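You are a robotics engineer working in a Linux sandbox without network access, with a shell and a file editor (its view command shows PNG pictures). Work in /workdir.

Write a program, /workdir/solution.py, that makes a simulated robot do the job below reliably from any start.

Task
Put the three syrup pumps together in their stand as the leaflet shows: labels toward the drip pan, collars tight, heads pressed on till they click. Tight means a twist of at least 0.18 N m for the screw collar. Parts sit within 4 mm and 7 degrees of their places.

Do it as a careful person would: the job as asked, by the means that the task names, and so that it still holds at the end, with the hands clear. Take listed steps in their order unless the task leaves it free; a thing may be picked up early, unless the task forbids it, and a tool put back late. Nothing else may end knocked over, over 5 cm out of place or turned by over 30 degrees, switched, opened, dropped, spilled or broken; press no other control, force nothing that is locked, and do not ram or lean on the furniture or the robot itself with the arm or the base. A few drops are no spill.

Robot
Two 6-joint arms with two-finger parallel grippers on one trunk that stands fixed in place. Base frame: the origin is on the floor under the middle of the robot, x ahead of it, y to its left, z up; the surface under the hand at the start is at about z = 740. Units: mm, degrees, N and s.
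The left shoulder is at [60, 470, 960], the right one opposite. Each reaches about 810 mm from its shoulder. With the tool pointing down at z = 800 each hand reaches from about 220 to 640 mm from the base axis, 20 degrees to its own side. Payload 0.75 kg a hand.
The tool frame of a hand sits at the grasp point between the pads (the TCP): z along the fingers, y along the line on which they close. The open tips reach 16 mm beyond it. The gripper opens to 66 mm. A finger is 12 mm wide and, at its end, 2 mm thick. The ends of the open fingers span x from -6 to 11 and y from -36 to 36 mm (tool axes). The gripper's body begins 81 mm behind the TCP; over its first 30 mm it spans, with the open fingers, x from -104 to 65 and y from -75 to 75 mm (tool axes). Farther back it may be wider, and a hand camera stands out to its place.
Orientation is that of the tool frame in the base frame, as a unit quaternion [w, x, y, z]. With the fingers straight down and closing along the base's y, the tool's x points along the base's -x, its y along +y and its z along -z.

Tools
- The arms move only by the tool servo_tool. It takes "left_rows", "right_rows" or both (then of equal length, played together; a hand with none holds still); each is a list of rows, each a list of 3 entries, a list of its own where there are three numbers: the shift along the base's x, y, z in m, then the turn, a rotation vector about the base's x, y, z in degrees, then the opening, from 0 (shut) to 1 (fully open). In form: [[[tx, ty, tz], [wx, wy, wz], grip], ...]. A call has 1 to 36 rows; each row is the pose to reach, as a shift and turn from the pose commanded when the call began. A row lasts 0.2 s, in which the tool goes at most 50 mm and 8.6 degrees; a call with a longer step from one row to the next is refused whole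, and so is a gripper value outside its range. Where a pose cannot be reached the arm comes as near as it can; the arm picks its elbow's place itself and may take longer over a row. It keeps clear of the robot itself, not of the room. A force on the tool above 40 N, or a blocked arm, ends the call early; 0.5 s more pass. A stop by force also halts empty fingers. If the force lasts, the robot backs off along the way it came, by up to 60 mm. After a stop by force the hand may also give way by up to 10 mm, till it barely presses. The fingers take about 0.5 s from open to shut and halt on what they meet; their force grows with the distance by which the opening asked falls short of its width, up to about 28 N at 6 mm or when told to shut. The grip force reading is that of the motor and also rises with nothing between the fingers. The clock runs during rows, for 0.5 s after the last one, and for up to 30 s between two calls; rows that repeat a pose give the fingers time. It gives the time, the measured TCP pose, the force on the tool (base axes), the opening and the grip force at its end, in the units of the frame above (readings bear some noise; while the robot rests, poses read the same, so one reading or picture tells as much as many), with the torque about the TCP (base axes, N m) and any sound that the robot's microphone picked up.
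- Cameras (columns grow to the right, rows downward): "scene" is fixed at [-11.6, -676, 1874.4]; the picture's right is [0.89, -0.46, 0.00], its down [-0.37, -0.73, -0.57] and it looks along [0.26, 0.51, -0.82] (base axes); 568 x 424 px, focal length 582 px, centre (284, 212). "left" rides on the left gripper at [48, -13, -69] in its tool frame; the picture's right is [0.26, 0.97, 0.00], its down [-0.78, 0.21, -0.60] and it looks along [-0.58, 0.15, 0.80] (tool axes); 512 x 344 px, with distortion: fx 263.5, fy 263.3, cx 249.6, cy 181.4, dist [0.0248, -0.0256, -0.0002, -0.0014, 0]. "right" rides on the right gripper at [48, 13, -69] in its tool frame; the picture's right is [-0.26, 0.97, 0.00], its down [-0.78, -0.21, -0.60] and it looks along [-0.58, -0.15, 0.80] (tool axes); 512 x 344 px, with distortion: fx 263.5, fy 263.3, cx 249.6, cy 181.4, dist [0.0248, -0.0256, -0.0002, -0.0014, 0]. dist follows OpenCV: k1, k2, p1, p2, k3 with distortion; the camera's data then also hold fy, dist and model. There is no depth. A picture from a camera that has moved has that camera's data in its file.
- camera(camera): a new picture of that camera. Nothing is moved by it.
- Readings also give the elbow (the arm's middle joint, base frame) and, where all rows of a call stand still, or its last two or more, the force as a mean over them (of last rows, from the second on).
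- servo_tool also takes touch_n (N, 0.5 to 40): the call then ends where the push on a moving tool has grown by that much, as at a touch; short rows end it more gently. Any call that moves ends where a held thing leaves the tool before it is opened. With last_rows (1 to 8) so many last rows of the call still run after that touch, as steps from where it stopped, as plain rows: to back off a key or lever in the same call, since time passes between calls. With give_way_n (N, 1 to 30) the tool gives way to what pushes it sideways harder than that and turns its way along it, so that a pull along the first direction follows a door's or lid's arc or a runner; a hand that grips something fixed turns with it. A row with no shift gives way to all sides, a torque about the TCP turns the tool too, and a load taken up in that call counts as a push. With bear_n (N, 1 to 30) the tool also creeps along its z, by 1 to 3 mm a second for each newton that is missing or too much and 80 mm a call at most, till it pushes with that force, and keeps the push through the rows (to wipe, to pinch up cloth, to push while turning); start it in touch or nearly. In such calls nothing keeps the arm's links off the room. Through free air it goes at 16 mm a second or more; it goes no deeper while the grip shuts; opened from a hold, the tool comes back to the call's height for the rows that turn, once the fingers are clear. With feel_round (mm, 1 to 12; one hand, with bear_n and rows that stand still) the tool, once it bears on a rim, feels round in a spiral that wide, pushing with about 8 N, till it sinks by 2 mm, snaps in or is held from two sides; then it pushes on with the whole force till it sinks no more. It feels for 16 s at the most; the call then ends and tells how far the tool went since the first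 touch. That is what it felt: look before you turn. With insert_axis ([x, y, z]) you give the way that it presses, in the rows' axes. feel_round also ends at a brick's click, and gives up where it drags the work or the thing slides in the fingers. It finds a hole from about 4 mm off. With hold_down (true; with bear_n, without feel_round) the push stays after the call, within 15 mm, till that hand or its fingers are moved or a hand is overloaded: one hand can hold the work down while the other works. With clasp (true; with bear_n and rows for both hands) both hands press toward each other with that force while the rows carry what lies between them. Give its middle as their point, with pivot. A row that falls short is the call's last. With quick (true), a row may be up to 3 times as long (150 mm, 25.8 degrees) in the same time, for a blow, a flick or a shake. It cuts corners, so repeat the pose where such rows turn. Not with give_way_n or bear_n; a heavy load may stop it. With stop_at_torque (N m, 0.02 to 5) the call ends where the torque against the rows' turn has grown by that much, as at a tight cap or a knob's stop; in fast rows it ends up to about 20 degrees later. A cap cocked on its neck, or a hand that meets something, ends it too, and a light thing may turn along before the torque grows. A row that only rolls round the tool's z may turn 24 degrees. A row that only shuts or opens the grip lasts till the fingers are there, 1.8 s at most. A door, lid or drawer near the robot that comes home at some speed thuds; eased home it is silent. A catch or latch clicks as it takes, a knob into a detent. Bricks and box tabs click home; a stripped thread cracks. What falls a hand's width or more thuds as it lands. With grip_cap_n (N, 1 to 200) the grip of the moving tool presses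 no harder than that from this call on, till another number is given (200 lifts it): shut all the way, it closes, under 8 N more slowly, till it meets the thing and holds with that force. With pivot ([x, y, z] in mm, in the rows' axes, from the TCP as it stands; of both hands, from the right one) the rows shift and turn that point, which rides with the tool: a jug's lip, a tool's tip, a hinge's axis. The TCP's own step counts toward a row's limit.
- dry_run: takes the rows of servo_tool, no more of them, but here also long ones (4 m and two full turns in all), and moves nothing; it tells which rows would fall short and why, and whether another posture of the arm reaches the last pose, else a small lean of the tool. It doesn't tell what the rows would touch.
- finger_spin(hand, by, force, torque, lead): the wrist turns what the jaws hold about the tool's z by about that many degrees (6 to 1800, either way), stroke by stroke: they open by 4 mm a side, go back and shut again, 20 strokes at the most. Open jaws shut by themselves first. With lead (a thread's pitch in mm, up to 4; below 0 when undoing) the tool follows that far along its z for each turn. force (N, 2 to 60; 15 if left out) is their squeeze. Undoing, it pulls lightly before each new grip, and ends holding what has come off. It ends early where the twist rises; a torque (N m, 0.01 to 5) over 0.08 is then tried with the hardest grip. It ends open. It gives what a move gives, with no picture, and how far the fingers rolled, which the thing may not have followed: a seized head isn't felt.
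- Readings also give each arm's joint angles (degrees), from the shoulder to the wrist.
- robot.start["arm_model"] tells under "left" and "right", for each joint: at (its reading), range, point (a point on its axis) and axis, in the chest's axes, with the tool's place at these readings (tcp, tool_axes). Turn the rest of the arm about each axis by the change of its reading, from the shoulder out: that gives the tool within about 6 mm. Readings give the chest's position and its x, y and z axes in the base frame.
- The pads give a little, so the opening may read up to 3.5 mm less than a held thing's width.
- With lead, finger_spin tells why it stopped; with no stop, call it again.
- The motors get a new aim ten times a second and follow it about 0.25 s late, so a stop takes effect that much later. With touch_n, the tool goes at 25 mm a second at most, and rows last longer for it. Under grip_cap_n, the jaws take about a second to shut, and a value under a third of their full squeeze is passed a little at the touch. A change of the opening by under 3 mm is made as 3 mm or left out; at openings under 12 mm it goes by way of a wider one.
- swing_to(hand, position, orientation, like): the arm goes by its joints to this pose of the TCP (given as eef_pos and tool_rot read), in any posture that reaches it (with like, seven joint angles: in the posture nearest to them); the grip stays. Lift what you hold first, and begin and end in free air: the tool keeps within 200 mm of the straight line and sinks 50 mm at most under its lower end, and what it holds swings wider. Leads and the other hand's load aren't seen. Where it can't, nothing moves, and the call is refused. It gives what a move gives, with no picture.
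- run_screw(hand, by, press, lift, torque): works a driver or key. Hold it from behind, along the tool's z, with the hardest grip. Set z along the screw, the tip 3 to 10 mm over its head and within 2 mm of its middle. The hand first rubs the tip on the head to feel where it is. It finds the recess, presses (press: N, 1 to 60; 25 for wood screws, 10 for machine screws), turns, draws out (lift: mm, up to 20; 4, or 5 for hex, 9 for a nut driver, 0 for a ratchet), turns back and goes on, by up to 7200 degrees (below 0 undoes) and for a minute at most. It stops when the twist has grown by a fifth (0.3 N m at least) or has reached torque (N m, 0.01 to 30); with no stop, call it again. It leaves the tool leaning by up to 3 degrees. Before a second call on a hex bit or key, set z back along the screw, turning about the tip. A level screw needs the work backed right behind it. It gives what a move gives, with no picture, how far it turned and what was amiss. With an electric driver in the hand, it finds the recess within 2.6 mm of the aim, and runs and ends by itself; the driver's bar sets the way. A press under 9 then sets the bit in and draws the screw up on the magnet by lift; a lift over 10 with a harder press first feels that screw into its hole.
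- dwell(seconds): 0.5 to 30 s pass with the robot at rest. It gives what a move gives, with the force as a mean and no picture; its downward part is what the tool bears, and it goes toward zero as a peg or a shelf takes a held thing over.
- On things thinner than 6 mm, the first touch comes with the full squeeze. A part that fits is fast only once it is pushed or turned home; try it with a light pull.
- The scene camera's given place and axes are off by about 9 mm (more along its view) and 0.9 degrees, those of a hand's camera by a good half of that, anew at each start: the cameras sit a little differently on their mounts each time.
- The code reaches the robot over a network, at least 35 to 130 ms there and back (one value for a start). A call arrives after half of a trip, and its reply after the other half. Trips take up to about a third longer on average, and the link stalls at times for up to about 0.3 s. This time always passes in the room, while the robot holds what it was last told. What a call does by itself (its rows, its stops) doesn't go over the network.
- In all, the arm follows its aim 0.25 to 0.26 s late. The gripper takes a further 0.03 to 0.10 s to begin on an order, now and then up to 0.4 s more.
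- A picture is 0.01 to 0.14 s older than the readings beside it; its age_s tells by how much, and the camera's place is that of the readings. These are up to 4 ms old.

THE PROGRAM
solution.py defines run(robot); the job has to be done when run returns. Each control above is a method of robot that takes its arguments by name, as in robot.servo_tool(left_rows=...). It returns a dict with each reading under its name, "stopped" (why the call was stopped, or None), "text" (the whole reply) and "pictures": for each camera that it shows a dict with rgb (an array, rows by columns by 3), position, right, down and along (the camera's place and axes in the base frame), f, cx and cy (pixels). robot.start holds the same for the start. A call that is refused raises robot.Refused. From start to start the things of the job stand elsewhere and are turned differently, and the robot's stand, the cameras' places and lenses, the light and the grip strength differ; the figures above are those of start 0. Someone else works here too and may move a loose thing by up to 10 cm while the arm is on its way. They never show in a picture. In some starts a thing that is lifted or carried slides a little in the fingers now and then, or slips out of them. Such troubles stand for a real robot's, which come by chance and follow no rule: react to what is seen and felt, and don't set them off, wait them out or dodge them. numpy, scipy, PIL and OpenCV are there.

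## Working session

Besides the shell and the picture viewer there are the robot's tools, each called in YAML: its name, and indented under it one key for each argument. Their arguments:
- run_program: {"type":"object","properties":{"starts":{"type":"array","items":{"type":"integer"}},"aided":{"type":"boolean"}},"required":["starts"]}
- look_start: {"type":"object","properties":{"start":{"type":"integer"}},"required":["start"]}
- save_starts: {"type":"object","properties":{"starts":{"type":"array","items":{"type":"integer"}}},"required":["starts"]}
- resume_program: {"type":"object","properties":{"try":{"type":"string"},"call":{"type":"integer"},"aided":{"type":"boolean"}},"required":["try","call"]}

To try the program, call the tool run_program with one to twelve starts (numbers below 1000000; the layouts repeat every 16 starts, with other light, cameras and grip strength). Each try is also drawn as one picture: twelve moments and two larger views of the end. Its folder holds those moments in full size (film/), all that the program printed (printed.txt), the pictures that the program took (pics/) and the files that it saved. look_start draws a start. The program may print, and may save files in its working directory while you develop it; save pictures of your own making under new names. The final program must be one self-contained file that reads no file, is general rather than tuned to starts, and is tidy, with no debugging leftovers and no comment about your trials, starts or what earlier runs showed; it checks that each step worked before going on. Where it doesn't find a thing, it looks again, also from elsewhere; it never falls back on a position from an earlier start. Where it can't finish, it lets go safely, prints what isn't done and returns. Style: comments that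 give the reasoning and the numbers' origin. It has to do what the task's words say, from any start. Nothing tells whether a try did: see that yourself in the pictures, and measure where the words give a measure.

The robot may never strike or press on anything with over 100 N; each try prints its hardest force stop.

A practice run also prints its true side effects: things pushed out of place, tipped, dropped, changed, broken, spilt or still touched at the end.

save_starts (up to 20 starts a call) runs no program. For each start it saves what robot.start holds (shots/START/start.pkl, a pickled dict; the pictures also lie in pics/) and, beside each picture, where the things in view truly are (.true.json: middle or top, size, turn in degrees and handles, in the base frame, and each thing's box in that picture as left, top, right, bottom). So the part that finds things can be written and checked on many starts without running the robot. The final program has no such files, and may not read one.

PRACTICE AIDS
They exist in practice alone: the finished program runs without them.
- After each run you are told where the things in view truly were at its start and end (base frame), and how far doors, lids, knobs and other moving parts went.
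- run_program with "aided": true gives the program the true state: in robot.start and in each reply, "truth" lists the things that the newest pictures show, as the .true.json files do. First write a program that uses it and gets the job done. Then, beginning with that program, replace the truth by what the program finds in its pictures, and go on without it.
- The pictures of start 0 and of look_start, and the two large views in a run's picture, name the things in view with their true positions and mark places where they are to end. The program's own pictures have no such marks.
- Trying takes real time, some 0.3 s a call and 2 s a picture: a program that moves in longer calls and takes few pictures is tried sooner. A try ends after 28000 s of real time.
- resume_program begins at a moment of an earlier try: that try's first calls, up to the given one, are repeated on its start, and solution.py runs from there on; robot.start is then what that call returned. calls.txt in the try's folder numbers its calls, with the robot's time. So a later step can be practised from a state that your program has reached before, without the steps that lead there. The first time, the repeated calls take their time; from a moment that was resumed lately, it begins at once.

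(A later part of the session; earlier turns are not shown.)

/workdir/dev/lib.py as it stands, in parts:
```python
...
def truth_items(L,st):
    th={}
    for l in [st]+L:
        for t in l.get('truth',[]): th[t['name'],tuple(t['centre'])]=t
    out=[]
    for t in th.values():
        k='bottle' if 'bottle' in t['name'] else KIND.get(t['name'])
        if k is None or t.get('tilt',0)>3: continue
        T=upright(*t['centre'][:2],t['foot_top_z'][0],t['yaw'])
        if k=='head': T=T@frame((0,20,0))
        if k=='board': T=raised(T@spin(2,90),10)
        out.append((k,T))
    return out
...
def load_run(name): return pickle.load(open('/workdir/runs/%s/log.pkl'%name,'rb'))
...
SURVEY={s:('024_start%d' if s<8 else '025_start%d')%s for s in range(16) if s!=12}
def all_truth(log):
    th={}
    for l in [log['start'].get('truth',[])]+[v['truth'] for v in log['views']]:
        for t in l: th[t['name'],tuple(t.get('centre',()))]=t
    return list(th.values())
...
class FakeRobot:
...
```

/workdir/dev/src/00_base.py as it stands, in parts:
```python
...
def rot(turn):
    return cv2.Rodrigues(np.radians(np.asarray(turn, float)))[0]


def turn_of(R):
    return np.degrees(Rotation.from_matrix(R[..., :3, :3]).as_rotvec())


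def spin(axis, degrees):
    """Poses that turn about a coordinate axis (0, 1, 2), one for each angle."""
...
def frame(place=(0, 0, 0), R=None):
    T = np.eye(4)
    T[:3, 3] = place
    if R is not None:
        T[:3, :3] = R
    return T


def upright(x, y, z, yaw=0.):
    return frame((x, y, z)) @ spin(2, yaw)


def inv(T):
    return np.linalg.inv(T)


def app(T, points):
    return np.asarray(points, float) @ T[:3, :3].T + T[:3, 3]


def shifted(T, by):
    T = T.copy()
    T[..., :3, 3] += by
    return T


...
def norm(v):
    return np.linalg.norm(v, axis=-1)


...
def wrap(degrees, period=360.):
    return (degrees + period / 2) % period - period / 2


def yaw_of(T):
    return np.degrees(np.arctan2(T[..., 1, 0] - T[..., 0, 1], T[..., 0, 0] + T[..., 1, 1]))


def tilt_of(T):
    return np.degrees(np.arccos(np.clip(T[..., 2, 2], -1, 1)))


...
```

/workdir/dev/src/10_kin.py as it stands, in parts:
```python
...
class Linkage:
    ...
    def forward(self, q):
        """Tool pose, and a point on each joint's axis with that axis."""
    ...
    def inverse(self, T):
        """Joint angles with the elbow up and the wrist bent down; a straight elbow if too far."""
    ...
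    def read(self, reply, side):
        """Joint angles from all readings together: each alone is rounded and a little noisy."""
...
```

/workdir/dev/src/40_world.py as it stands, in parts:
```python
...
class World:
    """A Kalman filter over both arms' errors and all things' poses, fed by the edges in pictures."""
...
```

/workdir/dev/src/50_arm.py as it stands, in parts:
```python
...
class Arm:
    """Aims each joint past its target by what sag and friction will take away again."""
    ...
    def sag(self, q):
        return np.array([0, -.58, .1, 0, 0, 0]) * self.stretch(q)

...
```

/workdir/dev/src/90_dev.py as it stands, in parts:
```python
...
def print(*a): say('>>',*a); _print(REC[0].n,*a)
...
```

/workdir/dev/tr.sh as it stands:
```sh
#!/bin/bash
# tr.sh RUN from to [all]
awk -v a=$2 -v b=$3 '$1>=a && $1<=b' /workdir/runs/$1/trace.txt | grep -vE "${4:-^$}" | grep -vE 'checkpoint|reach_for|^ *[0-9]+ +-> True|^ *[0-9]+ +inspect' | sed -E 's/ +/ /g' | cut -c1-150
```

```bash
cd /workdir/dev; cat > u24.py <<'E'
# u24.py RUN...: fit the offset between the believed and the true commanded pose, between stops
exec(open('/workdir/dev/lib.py').read())
from scipy.optimize import least_squares
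for r in sys.argv[1:]:
  log=load_run(r); w=World(log['start'])
  for side in ('left','right'):
    L=w.bodies[side].links; arm=Arm(FakeRobot(log['start']),w.bodies[side]); segs=[[]]; why=['start']
    for n,s,aim,q,width,f,m,st in log['sent']:
        if s!=side: continue
        if st: segs.append([]); why.append('%d %s'%(n,st.split(':')[1][5:11])); continue
        segs[-1].append((aim,q))
    T0=L.forward(w.bodies[side].q)[0]
    print(r,side,'start',T0[:3,3].round(1),turn_of(inv(spin(1,180))@T0).round(2))
    for S,y in zip(segs,why):
        if len(S)<14: continue
        A=np.array([L.forward(a)[0] for a,q in S]); Q=np.array([q for a,q in S]); sag=np.array([arm.sag(q) for q in Q])
        def res(x):
            T=shifted(A@frame((0,0,0),rot(x[:3])),x[3:6]); d=wrap(L.inverse(T)-Q-sag-x[6:])
            return np.r_[(d/[.27,.8,.3,.2,.15,.4]).ravel(),x[3:6]/30,x[6:]/2]
        o=least_squares(res,np.zeros(12),loss='soft_l1'); x=o.x
        print('   ',y,len(S),'q5 %d..%d'%(Q[:,5].min(),Q[:,5].max()),'E',x[:3].round(2),'p',x[3:6].round(1),'b',x[6:].round(2),'rms',(np.median(np.abs(o.fun[:-9].reshape(-1,6)),0)*[.27,.8,.3,.2,.15,.4]).round(2))
E
python3 u24.py 029_start26 029_start16 029_start29 029_start27
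```

```text
029_start26 left start [ 276.4   86.4 1069.8] [-1.09  0.58  0.27]
    start 170 q5 -161..154 E [ 1.14 -0.58 -0.17] p [-0.4  0.8  9.2] b [ 0.04 -0.86 -0.4   0.01 -0.05  0.  ] rms [0.15 0.48 0.24 0.08 0.13 0.29]
    400 torque 32 q5 -161..146 E [ 0.91 -0.28 -1.32] p [2.5 3.6 6.8] b [ 0.39 -0.86 -0.39 -0.06 -0.17 -0.  ] rms [0.13 0.2  0.11 0.1  0.14 0.4 ]
    488 torque 15 q5 -18..128 E [ 0.8   0.23 -1.29] p [1.8 5.5 5.1] b [ 0.5  -0.88 -0.78 -0.02  0.18  0.  ] rms [0.11 0.49 0.15 0.03 0.04 0.24]
029_start26 right start [ 299.7 -188.3 1089.4] [ 0.93  0.77 -0.23]
    start 161 q5 -160..148 E [-1.14 -0.73  0.03] p [-0.4 -0.1  5.6] b [-0.07 -0.67 -0.21  0.12 -0.3  -0.  ] rms [0.19 0.49 0.27 0.16 0.19 0.3 ]
    569 torque 24 q5 -160..149 E [-1.61  0.19 -0.2 ] p [-4.4  5.3  1.5] b [ 1.12  0.86 -1.88  0.09 -0.42  0.  ] rms [0.29 0.37 0.3  0.12 0.14 0.41]
    635 force  81 q5 -164..124 E [-0.87 -0.85  0.39] p [ 2.6  3.9 10.2] b [-0.21 -0.71 -0.37  0.01  0.16 -0.  ] rms [0.17 0.55 0.34 0.12 0.12 0.28]
029_start16 left start [379.7 173.3 985.2] [-0.94  0.99  0.25]
    start 165 q5 -161..147 E [ 0.97 -1.01 -0.11] p [ 1.7 -0.7  9. ] b [-0.01 -0.99 -0.37 -0.03  0.03 -0.  ] rms [0.2  0.51 0.32 0.11 0.15 0.38]
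    388 torque 43 q5 -161..156 E [ 0.78 -1.13 -1.57] p [7.8 2.9 4.5] b [ 0.63 -0.49 -0.08 -0.16 -0.73 -0.  ] rms [0.08 0.28 0.25 0.08 0.14 0.37]
    505 torque 34 q5 -161..146 E [ 0.8  -1.2  -1.57] p [8.4 2.3 7.9] b [ 0.33 -0.53 -0.37 -0.14 -0.22 -0.  ] rms [0.12 0.41 0.22 0.12 0.13 0.26]
    597 torque 24 q5 -161..82 E [ 0.68 -1.5  -0.91] p [10.4 -0.9  5.8] b [ 0.08  0.46 -1.19 -0.06 -0.28  0.  ] rms [0.15 0.25 0.12 0.06 0.13 0.52]
    642 torque 54 q5 -149..129 E [ 0.49 -1.85 -0.42] p [8.4 0.5 7.9] b [-0.03 -0.74 -0.66 -0.01  0.22  0.  ] rms [0.19 0.62 0.26 0.12 0.12 0.25]
029_start16 right start [ 365.7 -201.2 1036.7] [ 0.83  0.95 -0.33]
    start 195 q5 -138..155 E [-0.75 -0.99  0.  ] p [0.6 0.1 9.5] b [-0.16 -0.73 -0.51  0.    0.14 -0.  ] rms [0.14 0.54 0.23 0.14 0.15 0.34]
029_start29 left start [ 426.4  354.5 1064.4] [-0.39  1.23 -0.01]
    start 187 q5 -160..148 E [ 0.34 -1.11  0.06] p [-0.5  0.6  7.1] b [-0.11 -0.89 -0.21 -0.   -0.21  0.  ] rms [0.19 0.48 0.25 0.1  0.13 0.29]
    410 torque 32 q5 -160..147 E [ 0.15 -0.72 -0.95] p [1.7 2.8 4.8] b [ 0.28 -0.8   0.05 -0.07 -0.55 -0.  ] rms [0.09 0.28 0.21 0.1  0.09 0.4 ]
    497 torque 33 q5 -160..148 E [ 0.14 -0.75 -0.49] p [4.7 2.8 4.5] b [ 0.43 -0.47 -0.54 -0.03 -0.21 -0.  ] rms [0.09 0.41 0.19 0.08 0.16 0.28]
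    581 torque 80 q5 -80..138 E [ 0.18 -0.51 -0.44] p [ 0.8 -0.4  7.3] b [-0.03 -0.72 -0.24 -0.09 -0.11  0.  ] rms [0.16 0.59 0.24 0.07 0.14 0.2 ]
029_start29 right start [ 349.3  -38.  1015.5] [ 1.01  0.81 -0.56]
    start 144 q5 -159..122 E [-1.24 -0.82 -0.22] p [-0.6  0.  12.5] b [-0.08 -0.78 -0.42 -0.11  0.03 -0.  ] rms [0.15 0.52 0.25 0.18 0.17 0.28]
029_start27 left start [322.1 145.8 999.1] [-0.83  0.89  0.24]
    start 256 q5 -160..147 E [ 1.01 -0.78 -0.07] p [ 1.2 -0.9  8.7] b [-0.07 -0.78 -0.52 -0.02  0.06 -0.  ] rms [0.18 0.54 0.23 0.12 0.14 0.3 ]
    555 torque 34 q5 -161..146 E [ 1.01 -1.04 -1.38] p [1.8 1.8 5.6] b [ 0.23 -0.82  0.28 -0.02 -0.71  0.  ] rms [0.12 0.37 0.32 0.1  0.1  0.29]
    649 torque 26 q5 -161..82 E [ 0.96 -1.19 -1.63] p [7.2 3.2 8. ] b [ 0.73 -0.35 -0.94  0.03  0.11  0.  ] rms [0.04 0.12 0.06 0.06 0.06 0.43]
    708 torque 31 q5 -160..148 E [ 0.64 -1.56  0.03] p [1.9 0.1 2.3] b [ 0.14 -0.69 -0.21 -0.09 -0.47 -0.  ] rms [0.08 0.46 0.25 0.11 0.11 0.29]
    794 torque 19 q5 -161..75 E [ 0.64 -1.67 -1.01] p [ 4.5 -0.9 -0.8] b [ 0.23  0.16 -0.86 -0.1  -0.44 -0.  ] rms [0.19 0.5  0.19 0.05 0.15 0.15]
    826 torque 55 q5 -150..74 E [ 0.45 -1.82  0.03] p [ 3.3 -1.3  2.9] b [ 0.11 -0.73 -1.   -0.07  0.47 -0.  ] rms [0.18 0.49 0.17 0.13 0.13 0.26]
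029_start27 right start [ 359.9 -212.4 1044.3] [ 0.78  0.91 -0.17]
    start 211 q5 -139..156 E [-0.91 -0.84 -0.01] p [ 0.4 -1.1  9.5] b [-0.23 -0.82 -0.52  0.06  0.15  0.  ] rms [0.18 0.53 0.26 0.14 0.18 0.23]
    919 force  53 q5 -118..109 E [ 1.37 -0.23 -0.63] p [6.4 1.8 9.6] b [-0.12 -0.56 -0.58  0.06  0.27 -0.  ] rms [0.27 0.63 0.24 0.13 0.12 0.25]
```

```bash
cd /workdir/dev; cat > u25.py <<'E'
# u25.py RUN index : believed pose of a thing in the stand's frame over the pictures, against the truth
exec(open('/workdir/dev/lib.py').read())
log=load_run(sys.argv[1]); k=int(sys.argv[2]); last=None
for i,v in enumerate(log['views']):
    T=v['world']['things']; t=T[k]
    if t['base'] is None: continue
    R=inv(T[0]['pose'])@t['pose']; x=np.r_[R[:3,3],yaw_of(R),tilt_of(R)]
    P=v['world']['P']; sl=slice(42+6*k,48+6*k)
    st=next((u for u in v['truth'] if u['name']=='pump stand'),None); b=next((u for u in v['truth'] if t['name'] in u['name']),None)
    tr=''
    if st and b: tr=np.r_[app(inv(upright(*st['centre'][:2],750,st['yaw'])),b['centre'])[:2],wrap(b['yaw']-st['yaw'],90)].round(1)
    if last is None or np.abs(x-last).max()>.4: print(i,v['n'],x.round(1),'sd',np.sqrt(np.diag(P[sl,sl])).round(1),tr); last=x
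E
python3 u25.py 029_start24 7;  python3 u25.py 029_start27 7; ./tr.sh 029_start24 500 530
```

```text
54 193 [78. 30.  8.  0.  0.] sd [2.8 3.3 0.6 0.4 0.4 1.5] [78.4 29.8  1. ]
56 197 [77.5 29.6  8.2  0.5  0.2] sd [2.5 3.1 0.2 0.1 0.1 0.4] [78.4 29.8  1. ]
89 372 [77.3 30.   8.2  0.   0.2] sd [2.5 3.1 0.1 0.1 0.1 0.4] [78.1 29.6  0. ]
109 454 [78.9 29.7  8.2 -0.   0.2] sd [2.6 3.1 0.1 0.1 0.1 0.6] [79.3 30.4  0. ]
111 459 [79.2 30.3  8.2  0.8  0.2] sd [2.5 3.1 0.1 0.1 0.1 0.4] [79.3 30.4  0. ]
113 514 [78.9 30.7  7.9  7.5  0.5] sd [2.5 3.1 0.5 0.3 0.3 0.5] [77.4 30.  -1. ]
114 517 [78.8 31.4  7.7  7.4  0.6] sd [2.5 3.1 0.3 0.2 0.2 0.4] [77.4 30.  -1. ]
169 827 [78.8 31.2  7.8  7.   0.8] sd [2.5 3.1 0.1 0.1 0.1 0.3] [77.4 30.   0. ]
180 863 [79.  31.8  7.9  7.2  0.9] sd [2.5 3.1 0.2 0.1 0.1 0.3] [77.4 30.   0. ]
187 888 [79.7 31.8  7.9  7.7  1.1] sd [2.5 3.1 0.3 0.1 0.2 0.4] [78.4 29.8  0. ]
191 905 [79.6 31.7  8.   7.   1.1] sd [2.5 3.1 0.3 0.1 0.2 0.4] [78.4 29.8  0. ]
199 937 [79.4 31.6  8.   7.5  1. ] sd [2.6 3.1 0.3 0.1 0.2 0.4] [78.4 29.8  0. ]
203 954 [79.8 32.   7.9  7.4  1.1] sd [2.5 3.1 0.3 0.1 0.2 0.4] [78.4 29.8  0. ]
207 967 [79.6 31.8  8.   6.7  1. ] sd [2.5 3.1 0.2 0.1 0.2 0.4] [78.4 29.8  0. ]
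211 984 [79.  31.2  7.9  6.   0.9] sd [2.5 3.1 0.2 0.1 0.2 0.4] [77.4 30.   1. ]
219 1018 [78.6 30.9  8.2  4.8  0.8] sd [2.5 3.1 0.3 0.1 0.2 0.4] [78.4 29.8  0. ]
235 1086 [79.  30.8  8.1  4.7  0.9] sd [2.5 3.1 0.1 0.1 0.1 0.3] [78.4 29.8  0. ]
37 124 [78. 30.  8. -0.  0.] sd [2.8 3.2 0.6 0.4 0.4 1.5] [78.2 30.5  0. ]
39 128 [78.5 29.8  8.1  0.1  0.4] sd [2.5 3.  0.2 0.1 0.1 0.4] [78.2 30.5  0. ]
121 457 [79.3 29.4  8.1  0.5  0.4] sd [2.5 3.  0.1 0.1 0.1 0.4] [76.8 30.6  0. ]
122 459 [77.5 29.8  8.2 -1.3  0.4] sd [2.5 3.  0.3 0.3 0.2 0.5] [76.8 30.6  0. ]
148 609 [77.7 30.7  7.8  1.   0.5] sd [2.5 3.  0.4 0.3 0.3 0.5] [77.5 29.8  0. ]
149 611 [77.5 30.1  8.8  1.   0.2] sd [2.5 3.  0.2 0.2 0.2 0.4] [77.5 29.8  0. ]
152 697 [77.5 30.   8.6  0.6  0.2] sd [2.5 3.  0.2 0.1 0.1 0.3] [77.5 29.8  0. ]
162 750 [77.  31.1  8.7  1.   0.2] sd [2.5 3.  0.1 0.1 0.1 0.4] [78.2 30.5  0. ]
164 756 [77.3 31.1  8.6  0.4  0.2] sd [2.5 3.  0.1 0.1 0.1 0.3] [78.2 30.5  0. ]
166 809 [76.9 30.2  8.6  0.9  0.1] sd [2.5 3.  0.1 0.1 0.1 0.5] [78.2 30.5 -2. ]
167 812 [76.9 30.2  8.6  0.5  0.1] sd [2.5 3.  0.1 0.1 0.1 0.4] [78.2 30.5 -2. ]
168 814 [78.1 30.3  9.  -1.6  0.1] sd [2.5 3.  0.4 0.3 0.3 0.4] [78.2 30.5 -2. ]
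170 844 [78.  30.2  8.9 -2.6  0.1] sd [2.5 3.  0.3 0.1 0.1 0.4] [78.2 30.5 -2. ]
186 915 [77.8 30.4  8.5 -2.5  0.2] sd [2.5 3.  0.1 0.1 0.1 0.4] [78.2 30.5 -2. ]
188 925 [77.3 30.2  9.7 -2.2  0.1] sd [2.5 3.1 0.2 0.4 0.3 1.4] [78.2 30.5 -2. ]
197 961 [77.6 30.4  9.7 -3.1  0. ] sd [2.6 3.  0.3 0.3 0.3 1.1] [78.2 30.5 -2. ]
204 994 [78.  30.2  9.4 -3.   0.5] sd [2.5 3.  0.1 0.2 0.1 0.4] [78.2 30.5 -1. ]
 508 >> twist 0.05 [0.03 0.18 0.29]
 512 see 112 l pump14:1.05 must6:1.05 mola7:0.93
 514 see 113 l stan0:1.01 pan3:0.97 grat4:1.06 pump14:0.91 mola7:0.84
 514 measure collar9 [0.94 0.94] True [ 0.2 -0.8 -3.2 -1.7 -2.6 2.2] 
 514 tie collar9 [0.81 1.18 3.03 0. ] 
 514 STEP mustard collar t=1121
 514 fit collar mustard6 [12]
 514 plan collar12 -> [2.59 right 2 2]
 514 take right collar12 2
 517 see 114 r rack2:1.00 head10:1.02 coll12:0.87
 519 see 115 r stan0:0.65? rack2:1.09 coll12:0.83
 523 settle <423 -243 770 y90 t159> -> True
 527 see 116 r rack2:1.03 head13:1.03 coll12*:1.08
 527 insert right mustard6 <0 0 83 y59 t0>
 529 see 117 r stan0:1.04 pan3:1.13 pump11:1.15 pump14:1.02 must6:0.97 mola7:0.61? coll9:1.08 coll12*:1.12
```

```bash
cd /workdir/runs; grep -E "take (left|right) head" 02[6-9]*/trace.txt | awk '{g=$NF; if (g>=336) print}' | sed -E 's/ +/ /g' | head -40; cd ../dev; cat u14.py | head -30; python3 - <<'E'
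exec(open('/workdir/dev/lib.py').read())
for s,r in SURVEY.items():
    log=load_run(r); T=all_truth(log); seen=[]
    for t in T:
        if t.get('tilt',0)>3 and not any(norm(np.subtract(t['centre'],c))<15 for c in seen): seen.append(t['centre']); print(s,t['name'],t['centre'],'yaw',t['yaw'],'tilt',t['tilt'],t['foot_top_z'])
E
```

```text
029_start17/trace.txt: 855 take right head16 410
029_start18/trace.txt: 906 take right head13 820
029_start26/trace.txt: 628 take right head10 602
029_start27/trace.txt: 912 take right head10 580
029_start30/trace.txt: 722 take right head16 565
029_start30/trace.txt: 744 take right head16 605
exec(open('/workdir/dev/lib.py').read())
def world_for(s):
    log=load_run(SURVEY[s]); start,P,E,T,truth=pickle.load(open('/tmp/surv%d.pkl'%s,'rb')); H=Job(FakeRobot(start)); w=H.world; w.P=P
    for b,e in zip(w.bodies.values(),E): b.errors=e
    for t,(p,l,f) in zip(w.things,T): t.pose,t.lost,t.firm=p,l,f
    views=[raw_view(v) for v in log['views'][:20]]
    for v in views: v.mask(w.bodies[v.side].mount)
    b=next(x for x in truth if 'board' in x['name']); points=app(upright(*b['centre'][:2],750,wrap(b['yaw']+90,180)),lattice(np.linspace(-130,130,8),np.linspace(-380,380,20),[0]))
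    for side in w.bodies:
        shots=[(v,w.camera(v)) for v in views if v.side==side]
        w.wood[side]=np.median(np.vstack([v.colours(c,points[v.shows(c,points)]) for v,c in shots if v.shows(c,points).any()]),0)
    return H,views,truth
if __name__=='__main__':
  for s in SURVEY:
    H,views,truth=world_for(s); b=next(x for x in truth if 'board' in x['name']); st=next(x for x in truth if 'stand' in x['name'])
    g=Search(H.world,views,*FIELD).guesses('board',np.eye(4),[BOARD])
    print(s,b['centre'],b['yaw'],st['centre'][:2],[(p[:2,3]-b['centre'][:2]).astype(int).tolist()+[round(float(wrap(yaw_of(p),180)),1)] for p in g[:4]],flush=True)
0 pump head [298.0, -360.0, 752.0] yaw 2.0 tilt 20 [730.0, 773.0]
3 pump head [304.0, -383.0, 764.0] yaw -172.0 tilt 26 [739.0, 789.0]
14 pump head [295.0, -303.0, 749.0] yaw -90.0 tilt 90 [730.0, 767.0]
```

```bash
cd /workdir/dev; ./tr.sh 029_start30 590 810 'settle' | cut -c1-130; ./tr.sh 029_start16 640 700 'settle|see' | head -20;  ./tr.sh 029_start19 900 965 'settle|see'
```

```text
 590 >> twist 0.07 [0.08 0.14 0.18 0.2 0.26]
 594 see 118 r pump8:0.87 pump11:1.09 hone5:1.02 coll15:1.16
 596 see 119 r stan0:0.88 pump8:1.15 hone5:0.97 must6:0.84 mola7:0.69 coll15:0.98
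 596 measure collar9 [1.04] True [ 0.6 -0.1 -2.9 -0.2 -1.3 1.5] 
 596 tie collar9 [0.58 0.9 1.3 0. ] 
 596 STEP molasses head t=1300
 596 fit head pump14 [<0 0 98 y0 t0>]
 596 plan head13 -> [8.77 right 292 0]
 596 take right head13 292
 598 see 120 r stan0:1.01 pan3:0.45? head13:0.05?
 598 >> trying again: the head is not where it was
 598 withdraw
 603 see 121 r head13:0.11?
 605 see 122 r head13:0.10?
 605 measure stand0 [0.88 0.9 ] True [ 0.4 -0.4 -0.1 0.1 -0. -0.1] firm
 607 see 123 r head16:0.89
 609 see 124 r head13:0.26?
 609 measure head10 [0.92 0.93] True [ 0.6 -0. -0. 0. 0.2 0.3] firm
 611 see 125 r rack2:0.84 pump8:0.82 hone5:1.05 coll9:1.02
 613 see 126 r stan0:0.84 hone5:0.56? coll9:1.00
 613 measure head13 [0.15 0.31] False [0. 0. 0. 0. 0. 0.] firm
 615 see 127 r stan0:0.97 hone5:1.02 coll9:0.89
 615 measure head13 [0.15 0.41] False [0. 0. 0. 0. 0. 0.] firm
 615 -> False
 615 >> the head has been moved
 615 seek head13
 628 discover [head13] [6] [[ 212.56 -299.16] [584.62 72.9 ]] [740.00 750.00]
 628 find head 0.90<393 -176 747 y84 t1> 0.74<391 -176 765 y-102 t172> 0.56<388 -187 750 y79 t86> 0.54<392 -164 761 y73 t87> 0.46<
 628 plan head10 -> [5.32 right 152 0]
 628 take right head10 152
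 630 see 134 r head10:1.02 head13:0.96
 632 see 135 r head10:1.02
 638 see 136 r head10*:1.00 head13:0.95
 638 insert right pump14 <0 0 98 y0 t0>
 641 see 137 r stan0:1.01 pan3:1.12 grat4:1.08 hone5:0.82 must6:0.87 mola7:0.43? head10*:0.90
 643 see 138 r stan0:1.02 pan3:1.13 grat4:1.08 hone5:0.83 must6:0.87 mola7:0.41? head10*:0.98
 650 height head10 -> 12.03
 652 see 139 r stan0:1.03 pan3:1.13 grat4:1.08 must6:0.89 mola7:0.26? head10*:1.00
 655 height head10 -> 11.71
 657 see 140 r stan0:1.03 pan3:1.13 grat4:1.06 must6:0.89 mola7:1.11 head10*:0.98
 660 height head10 -> 11.77
 662 see 141 r stan0:1.04 pan3:1.13 grat4:1.04 must6:0.89 mola7:1.16 head10*:0.99
 666 height head10 -> 11.04
 668 see 142 r stan0:1.03 pan3:1.13 grat4:1.08 must6:0.83 mola7:1.16 head10*:0.99
 670 height head10 -> 11.16
 672 see 143 r stan0:1.04 pan3:1.13 grat4:1.09 must6:0.98 mola7:1.17 head10*:0.99
 674 height head10 -> 11.33
 676 see 144 r stan0:1.03 pan3:1.13 grat4:1.07 must6:0.91 mola7:1.16 head10*:0.98
 683 height head10 -> 11.15
 685 see 145 r stan0:1.01 pan3:1.13 grat4:1.08 must6:0.88 mola7:1.16 head10*:1.01
 687 height head10 -> 7.64
 689 see 146 r stan0:1.03 pan3:1.13 grat4:1.07 must6:0.91 mola7:0.45? head10*:1.02
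 696 height head10 -> 11.57
 698 see 147 r stan0:1.06 pan3:1.13 grat4:1.07 must6:1.05 mola7:0.48? head10*:1.02
 701 height head10 -> 9.09
 701 >> trying again: the head does not go in
 701 withdraw
 707 see 148 l 
 709 see 149 l 
 709 measure stand0 [0.87 0.9 ] True [ 0.4 0.7 -0.2 0.1 0. 0.1] firm
 709 put_aside right
 709 put_down right <407 -313 749 y-59 t0>
 713 see 150 r head10*:0.99 head16:0.89
 715 let_go right
 720 see 151 r 
 722 see 152 r rack2:0.00? head16:0.75
 722 measure head10 [0.93 0.92] True [-0.3 -0.8 1.8 -0.3 0.1 0.7] firm
 722 plan head16 -> [16.94 right 565 <361 -240 761 y-19 t88>]
 722 take right head16 565
 724 see 153 r head10:0.99 head16:0.97
 726 see 154 r head10:1.02 head16:0.98
 732 see 155 r head10:0.99 head16*:1.02
 732 put_down right <361 -240 761 y-19 t88>
 735 see 156 r head13:1.00 head16*:0.99
 737 let_go right
 742 see 157 r head13:0.99
 744 see 158 r head10:1.01 head13:1.01
 744 measure head16 [0.92 0.92] True [ 0.2 0.4 0.4 -0.1 0.8 -0.1] 
 744 plan head16 -> [7.84 right 605 0]
 744 take right head16 605
 746 see 159 r head10:0.96 head13:0.94 head16:1.03
 748 see 160 r head13:0.93 head16:1.03
 757 see 161 r head13:0.94 head16*:0.41?
 757 insert right pump14 <0 0 98 y0 t0>
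 760 see 162 r pump14:1.30 head16*:0.43? coll12:1.17
 762 see 163 r pump14:1.32 head16*:0.35? coll12:0.95
 762 >> trying again: the head has shifted in the fingers
 762 withdraw
 767 see 164 l 
 769 see 165 l 
 769 measure stand0 [0.89 0.9 ] True [ 0.2 -0.3 -0.1 -0. -0. -0.1] firm
 769 put_aside right
 769 put_down right <441 -263 749 y-90 t0>
 772 see 166 r head10:1.03 head16*:0.99
 774 let_go right
 779 see 167 r rack2:0.74
 781 see 168 r head10:0.91 head13:0.94
 781 measure head16 [0.91 0.9 ] True [-3.2 -1.9 -7.5 1.1 0.2 21.1] firm
 781 plan head13 -> [9.55 right 292 0]
 781 take right head13 292
 783 see 169 r stan0:0.76 head13:0.95 head16:1.01
 785 see 170 r stan0:0.88 head13:0.98 head16:1.00
 792 see 171 r stan0:0.92 pan3:0.92 head13*:0.87 head16:0.94
 792 insert right pump14 <0 0 98 y0 t0>
 794 see 172 r pan3:0.64? grat4:1.05 pump14:1.34 must6:0.64? mola7:1.11 head13*:0.87 coll12:1.00 coll15:0.95
 796 see 173 r pan3:0.69 grat4:1.02 pump14:1.39 must6:0.53? mola7:1.16 head13*:0.88 coll12:1.00 coll15:1.05
 800 height head13 -> 5.96
 800 press right pump14 <0 0 98 y0 t0>
 800 height head13 -> 5.96
 802 !! ['heard: snap'] None
 802 let_go right pump14 <0 0 98 y0 t0>
 807 see 174 r pump11:1.24 must6:0.78 mola7:0.82 coll12:1.11 coll15:1.06
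 809 see 175 r mola7:0.98 coll12:1.06
 809 measure head13 [0.97] True [ 0.3 0.3 0.1 -0.5 0.7 0.5] 
 809 tie head13 [0.42 0.16 0.91 0.5 ] 
 809 STEP mustard head t=1730
 809 fit head pump11 [<0 0 98 y0 t0>]
 809 plan head16 -> [2.46 right 314 0]
 809 take right head16 314
 651 >> twist 0.06 [0.04 0.16 0.41]
 657 measure collar9 [1.01] True [-1.6 -0.1 -1.9 -0.3 -0.8 0.8] 
 657 tie collar9 [1.6 0.04 0.84 0. ] 
 657 STEP molasses head t=1426
 657 fit head pump14 [<0 0 98 y0 t0>]
 657 plan head16 -> [1.34 left 1 0]
 657 take left head16 1
 670 insert left pump14 <0 0 98 y0 t0>
 676 height head16 -> 6.56
 676 press left pump14 <0 0 98 y0 t0>
 676 height head16 -> 6.56
 677 !! ['heard: snap'] None
 677 let_go left pump14 <0 0 98 y0 t0>
 684 measure head16 [0.83 0.82] True [ 0.3 0.3 -0.4 1.9 -0.2 -0.9] 
 684 tie head16 [0.43 0.42 1.9 0.92] 
 684 STEP mustard head t=1471
 684 fit head pump11 [<0 0 98 y0 t0>]
 684 plan head10 -> [6.39 left 195 0]
 684 take left head10 195
 694 insert left pump11 <0 0 98 y0 t0>
 900 height head10 -> 5.99
 900 press right pump11 <0 0 98 y0 t0>
 900 height head10 -> 5.99
 901 !! ['heard: snap'] None
 901 let_go right pump11 <0 0 98 y0 t0>
 908 measure head10 [0.88 0.87] True [ 0.3 0.3 -0.2 0.8 -1.3 0.1] 
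 908 tie head10 [0.42 0.23 1.53 0.07] 
 908 STEP molasses head t=1831
 908 fit head pump8 [<0 0 98 y0 t0>]
 908 plan head16 -> [1.76 right 49 0]
 908 take right head16 49
 911 >> trying again: the head is not where it was
 911 withdraw
 919 measure stand0 [0.87 0.87] True [ 0.5 0.7 -0. 0.1 -0. 0.2] firm
 923 measure head16 [0.6 0.84] True [ 5.5 -2.5 -6.1 -19.8 -15.7 -2.1] firm
 923 plan head16 -> [1.67 right 198 0]
 923 take right head16 198
 933 insert right pump8 <0 0 98 y0 t0>
 940 height head16 -> 11.23
 944 height head16 -> 11.14
 950 height head16 -> 7.13
 950 press right pump8 <0 0 98 y0 t0>
 950 height head16 -> 7.13
 951 !! ['heard: snap'] None
 951 let_go right pump8 <0 0 98 y0 t0>
 958 measure head16 [0.8 0.81] True [ 1.6 -0.5 0.8 -1.1 -1.1 0.2] 
 958 tie head16 [1.67 0.82 1.52 0.24] 
 958 review
 964 STEP molasses bottle t=1944
 964 fit molasses stand0 [<78 30 8 y0 t0>]
 964 find_label molasses7
 964 tie molasses7 [1.11 0.44 0.68 0.11] [ 33.58 0. -7.08 -27.39]
 964 STEP mustard bottle t=1944
 964 fit mustard stand0 [<0 30 8 y0 t0>]
 964 find_label mustard6
 964 tie mustard6 [0.65 0.8 0.49 1.28] [ 60.22 -24.24 -2.89 -20.29]
 964 STEP honey bottle t=1944
 964 fit honey stand0 [<-78 30 8 y0 t0>]
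 964 find_label honey5
 964 tie honey5 [0.07 0.46 0.28 0.29] [ 44.88 -37.9 -12.4 -1.19]
 964 STEP pan t=1944
 964 fit pan stand0 [<0 -36 8 y0 t0> <0 -36 8 y180 t0>]
 964 tie pan3 [1.21 0.61 0.68 0.11] 
 964 STEP grate t=1944
 964 fit grate pan3 [<0 0 4 y0 t0> <0 0 4 y180 t0>]
 964 tie grate4 [1.4 0. 0.72 0.49] 
 964 STEP honey pump t=1944
 964 fit pump honey5 [12]
 964 tie pump14 [0.92 0.1 0.42 0. ] 
 964 STEP mustard pump t=1944
 964 fit pump mustard6 [12]
 964 tie pump11 [0.35 0.19 0.23 0. ] 
 964 STEP molasses pump t=1944
 964 fit pump molasses7 [12]
 964 tie pump8 [1.11 0.31 0.16 0. ] 
 964 STEP honey collar t=1944
 964 STEP mustard collar t=1944
 964 STEP molasses collar t=1944
 964 STEP honey head t=1944
 964 fit head pump14 [<0 0 98 y0 t0>]
 964 tie head13 [0.79 0.45 1.26 0.61] 
 964 STEP mustard head t=1944
 964 fit head pump11 [<0 0 98 y0 t0>]
 964 tie head10 [0.11 0.12 0.88 0.18] 
 964 STEP molasses head t=1944
 964 fit head pump8 [<0 0 98 y0 t0>]
 964 tie head16 [0.76 0.14 0.82 0.53] 
 965 >> done
```

```bash
cd /workdir/dev; cat u2.py; cat cmp.py; python3 u2.py 029_start30 137,138,140,172; python3 cmp.py 029_start30 118,137,138,140,145,172,173 pump,head,bottle,stand | cut -c1-260
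```

```text
exec(open('/workdir/dev/lib.py').read())
log=load_run(sys.argv[1]); V=log['views']
if len(sys.argv)==2: print([(i,v['n']) for i,v in enumerate(V)]); sys.exit()
ims=[]
for i in map(int,sys.argv[2].split(',')):
    w,view=restore(log,V[i]); f=w.see(view)
    print(i,V[i]['n'],[(t.name,round(float(x.share),2),x.count) for t,x in f.items()])
    ims.append(draw(w,view,f.values(),float(sys.argv[3]) if len(sys.argv)>3 else 1.5))
sheet(ims)
# cmp.py RUN from,to [kinds]: estimate after each view against truth, both relative to the stand
exec(open('/workdir/dev/lib.py').read())
log=load_run(sys.argv[1]); V=log['views']; a,b=map(int,sys.argv[2].split(',')); kinds=sys.argv[3].split(',')
st=None
for i,v in enumerate(V[:b+1]):
    st=next((t for t in v['truth'] if t['name']=='pump stand'),st)
    if i<a: continue
    w,view=restore(log,v); f=w.see(view); S=upright(*st['centre'][:2],750,st['yaw']); out=[]
    for t in w.things:
        if t in f and (t.name in kinds or t.kind in kinds):
            T=inv(w.things[0].pose)@w.where(t); c=app(T,t.shape.middle)
            c2=[(norm(app(inv(S),x['centre'])-c),x) for x in v['truth'] if (KIND.get(x['name'])==t.kind or t.name in x['name'])]
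            if not c2: continue
            x=min(c2,key=lambda p:p[0])[1]; d=c-app(inv(S),x['centre'])
            out.append('%s%d%s g%.2f d%s yaw%+.0f tilt %.1f/%d %s'%(t.name,w.things.index(t),'*'*bool(t.holder),f[t].grade,np.round(d,1),wrap(yaw_of(T)-x['yaw']+st['yaw'],90),tilt_of(T),x['tilt'],np.round(np.degrees(T[:2,2]),1)))
    print(i,v['n'],view.side[0],' | '.join(out))
137 641 [('stand', 0.94, 109), ('pan', 0.99, 170), ('grate', 0.95, 150), ('honey', 0.7, 21), ('mustard', 0.74, 39), ('molasses', 0.37, 19), ('head', 0.88, 85), ('board', 0.98, 22)]
138 643 [('stand', 0.94, 105), ('pan', 1.0, 160), ('grate', 0.95, 144), ('honey', 0.7, 18), ('mustard', 0.74, 40), ('molasses', 0.34, 18), ('head', 0.95, 98), ('board', 0.98, 22)]
140 657 [('stand', 0.96, 98), ('pan', 1.0, 148), ('grate', 0.94, 136), ('mustard', 0.76, 38), ('molasses', 0.94, 22), ('head', 0.95, 97), ('board', 0.98, 24)]
172 794 [('pan', 0.56, 64), ('grate', 0.92, 48), ('pump', 0.87, 65), ('mustard', 0.55, 21), ('molasses', 0.94, 20), ('head', 0.84, 86), ('collar', 0.8, 98), ('collar', 0.76, 47), ('board', 0.96, 50)]Traceback (most recent call last):
  File "/workdir/dev/cmp.py", line 3, in <module>
    log=load_run(sys.argv[1]); V=log['views']; a,b=map(int,sys.argv[2].split(',')); kinds=sys.argv[3].split(',')
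                                               ^^^
ValueError: too many values to unpack (expected 2)
```

View /workdir/dev/v.png

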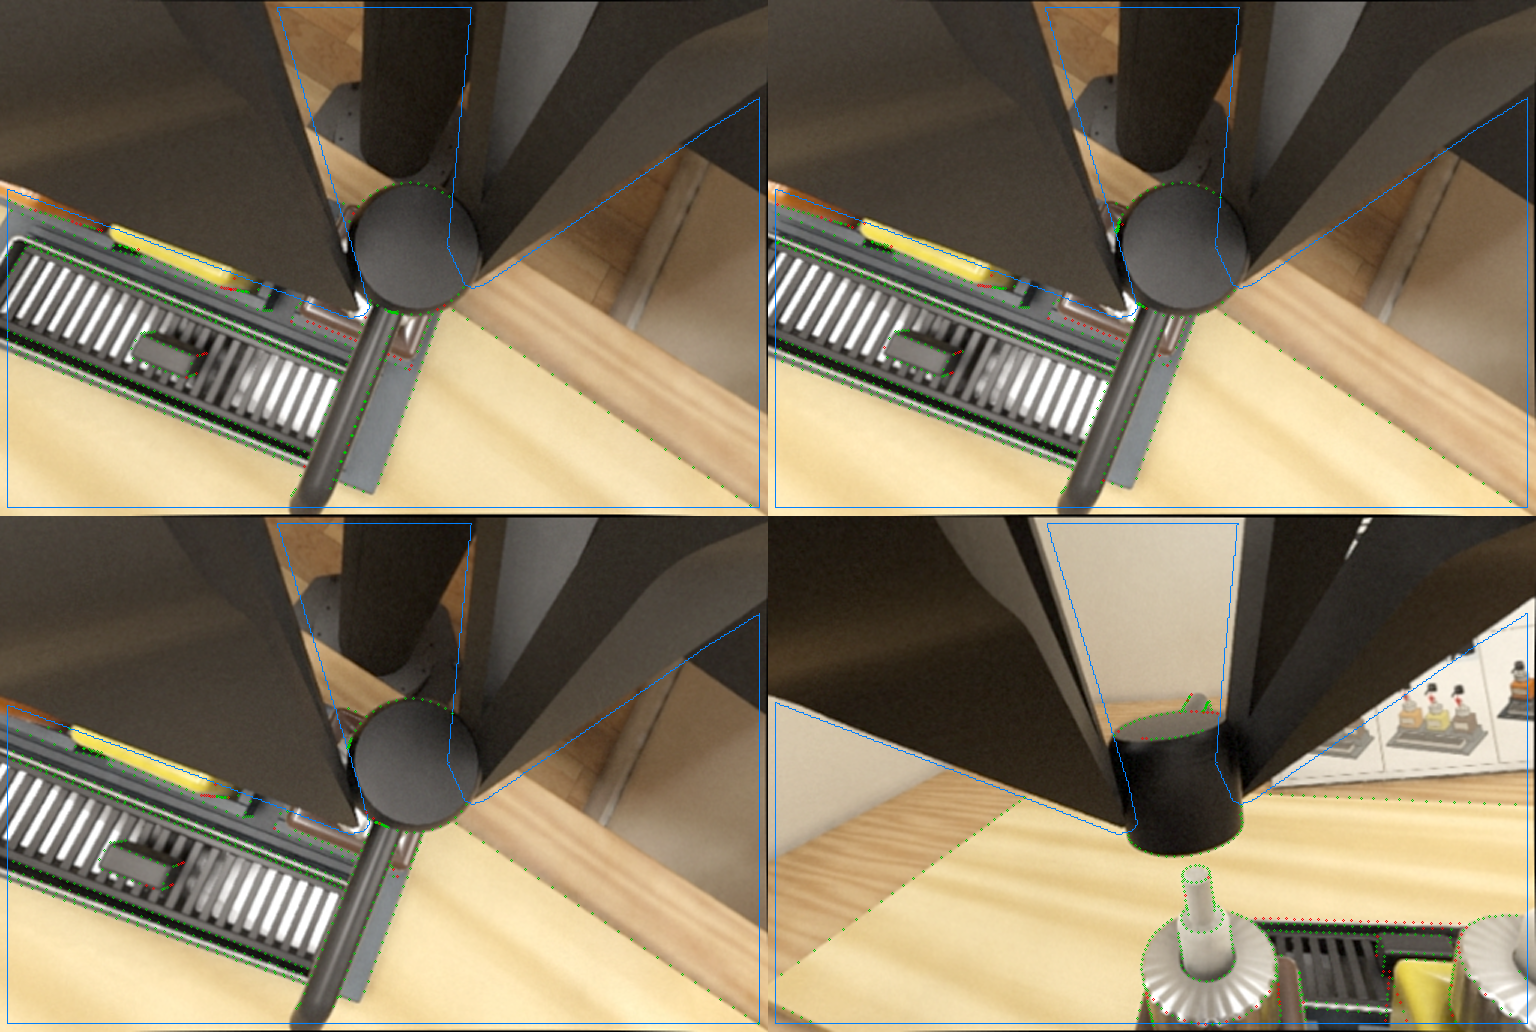

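```bash
cd /workdir/dev; ./tr.sh 029_start24 700 710; ./tr.sh 029_start18 997 1010 | head -20; python3 u2.py 029_start24 | tr -d ' ' | grep -oE '\([0-9]+,(70[0-9]|710|83[0-9])\)' | tr '\n' ' '
```

```text
 700 see 137 r stan0:0.92 head10:0.86 head13:0.14?
 700 >> trying again: the head is not where it was
 700 withdraw
 705 see 138 r 
 708 see 139 l 
 708 measure stand0 [0.74 0.73] False [0. 0. 0. 0. 0. 0.] firm
 710 see 140 l head13:0.33?
 710 measure stand0 [0.79 0.79] True [-0.2 -0.1 -0. 0.2 0. 0.1] firm
 997 !! [] stopped in row 6 (right hand): the force on the tool passed its limit at 46 N (the readings are from after the stop); the commanded pose is
 997 >> trying again: stopped in row 6 (right hand): the force on the tool passed its limit at 46 N (the readings are from after the stop); the comman
 997 withdraw
1002 see 199 r 
1004 see 200 r 
1004 measure stand0 [0.62 0.62] False [0. 0. 0. 0. 0. 0.] firm
1005 !! ['heard: pop'] None
1007 see 201 r 
1007 measure stand0 [0.61 0.61] False [0. 0. 0. 0. 0. 0.] firm
1007 -> False
1007 >> the stand has been moved
1007 seek stand0
(137,700) (138,705) (139,708) (140,710) (171,831) (172,833) (173,835) (174,839) 
```

```bash
cd /workdir/dev; python3 u2.py 029_start24 138,139,171,172
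```

```text
138 705 [('stand', 0.79, 188), ('pan', 0.99, 137), ('grate', 0.72, 128), ('pump', 0.73, 65), ('pump', 0.67, 64), ('honey', 0.95, 61), ('mustard', 0.6, 80), ('molasses', 0.73, 30), ('collar', 0.82, 129), ('collar', 0.79, 126), ('collar', 0.82, 96), ('board', 0.91, 49)]
139 708 [('stand', 0.69, 252), ('rack', 0.69, 287), ('pan', 0.91, 126), ('grate', 0.68, 66), ('pump', 0.81, 65), ('pump', 0.68, 64), ('pump', 0.76, 55), ('honey', 0.5, 58), ('mustard', 0.27, 88), ('molasses', 0.54, 48), ('head', 0.99, 120), ('collar', 0.91, 66), ('collar', 0.85, 131), ('collar', 0.79, 129), ('board', 0.9, 36)]
171 831 [('stand', 0.84, 224), ('pan', 0.98, 177), ('grate', 0.5, 189), ('honey', 0.73, 72), ('mustard', 0.67, 83), ('molasses', 0.54, 76), ('head', 0.99, 120), ('head', 0.88, 123), ('head', 0.88, 130), ('collar', 0.9, 122), ('collar', 0.69, 94), ('collar', 0.78, 95), ('board', 0.93, 64)]
172 833 [('stand', 0.89, 224), ('pan', 0.99, 188), ('grate', 0.54, 176), ('honey', 0.78, 58), ('mustard', 0.52, 81), ('molasses', 0.47, 80), ('head', 0.99, 35), ('head', 0.95, 121), ('head', 0.68, 110), ('collar', 0.9, 84), ('collar', 0.72, 107), ('collar', 0.78, 121), ('board', 0.91, 61)]
```

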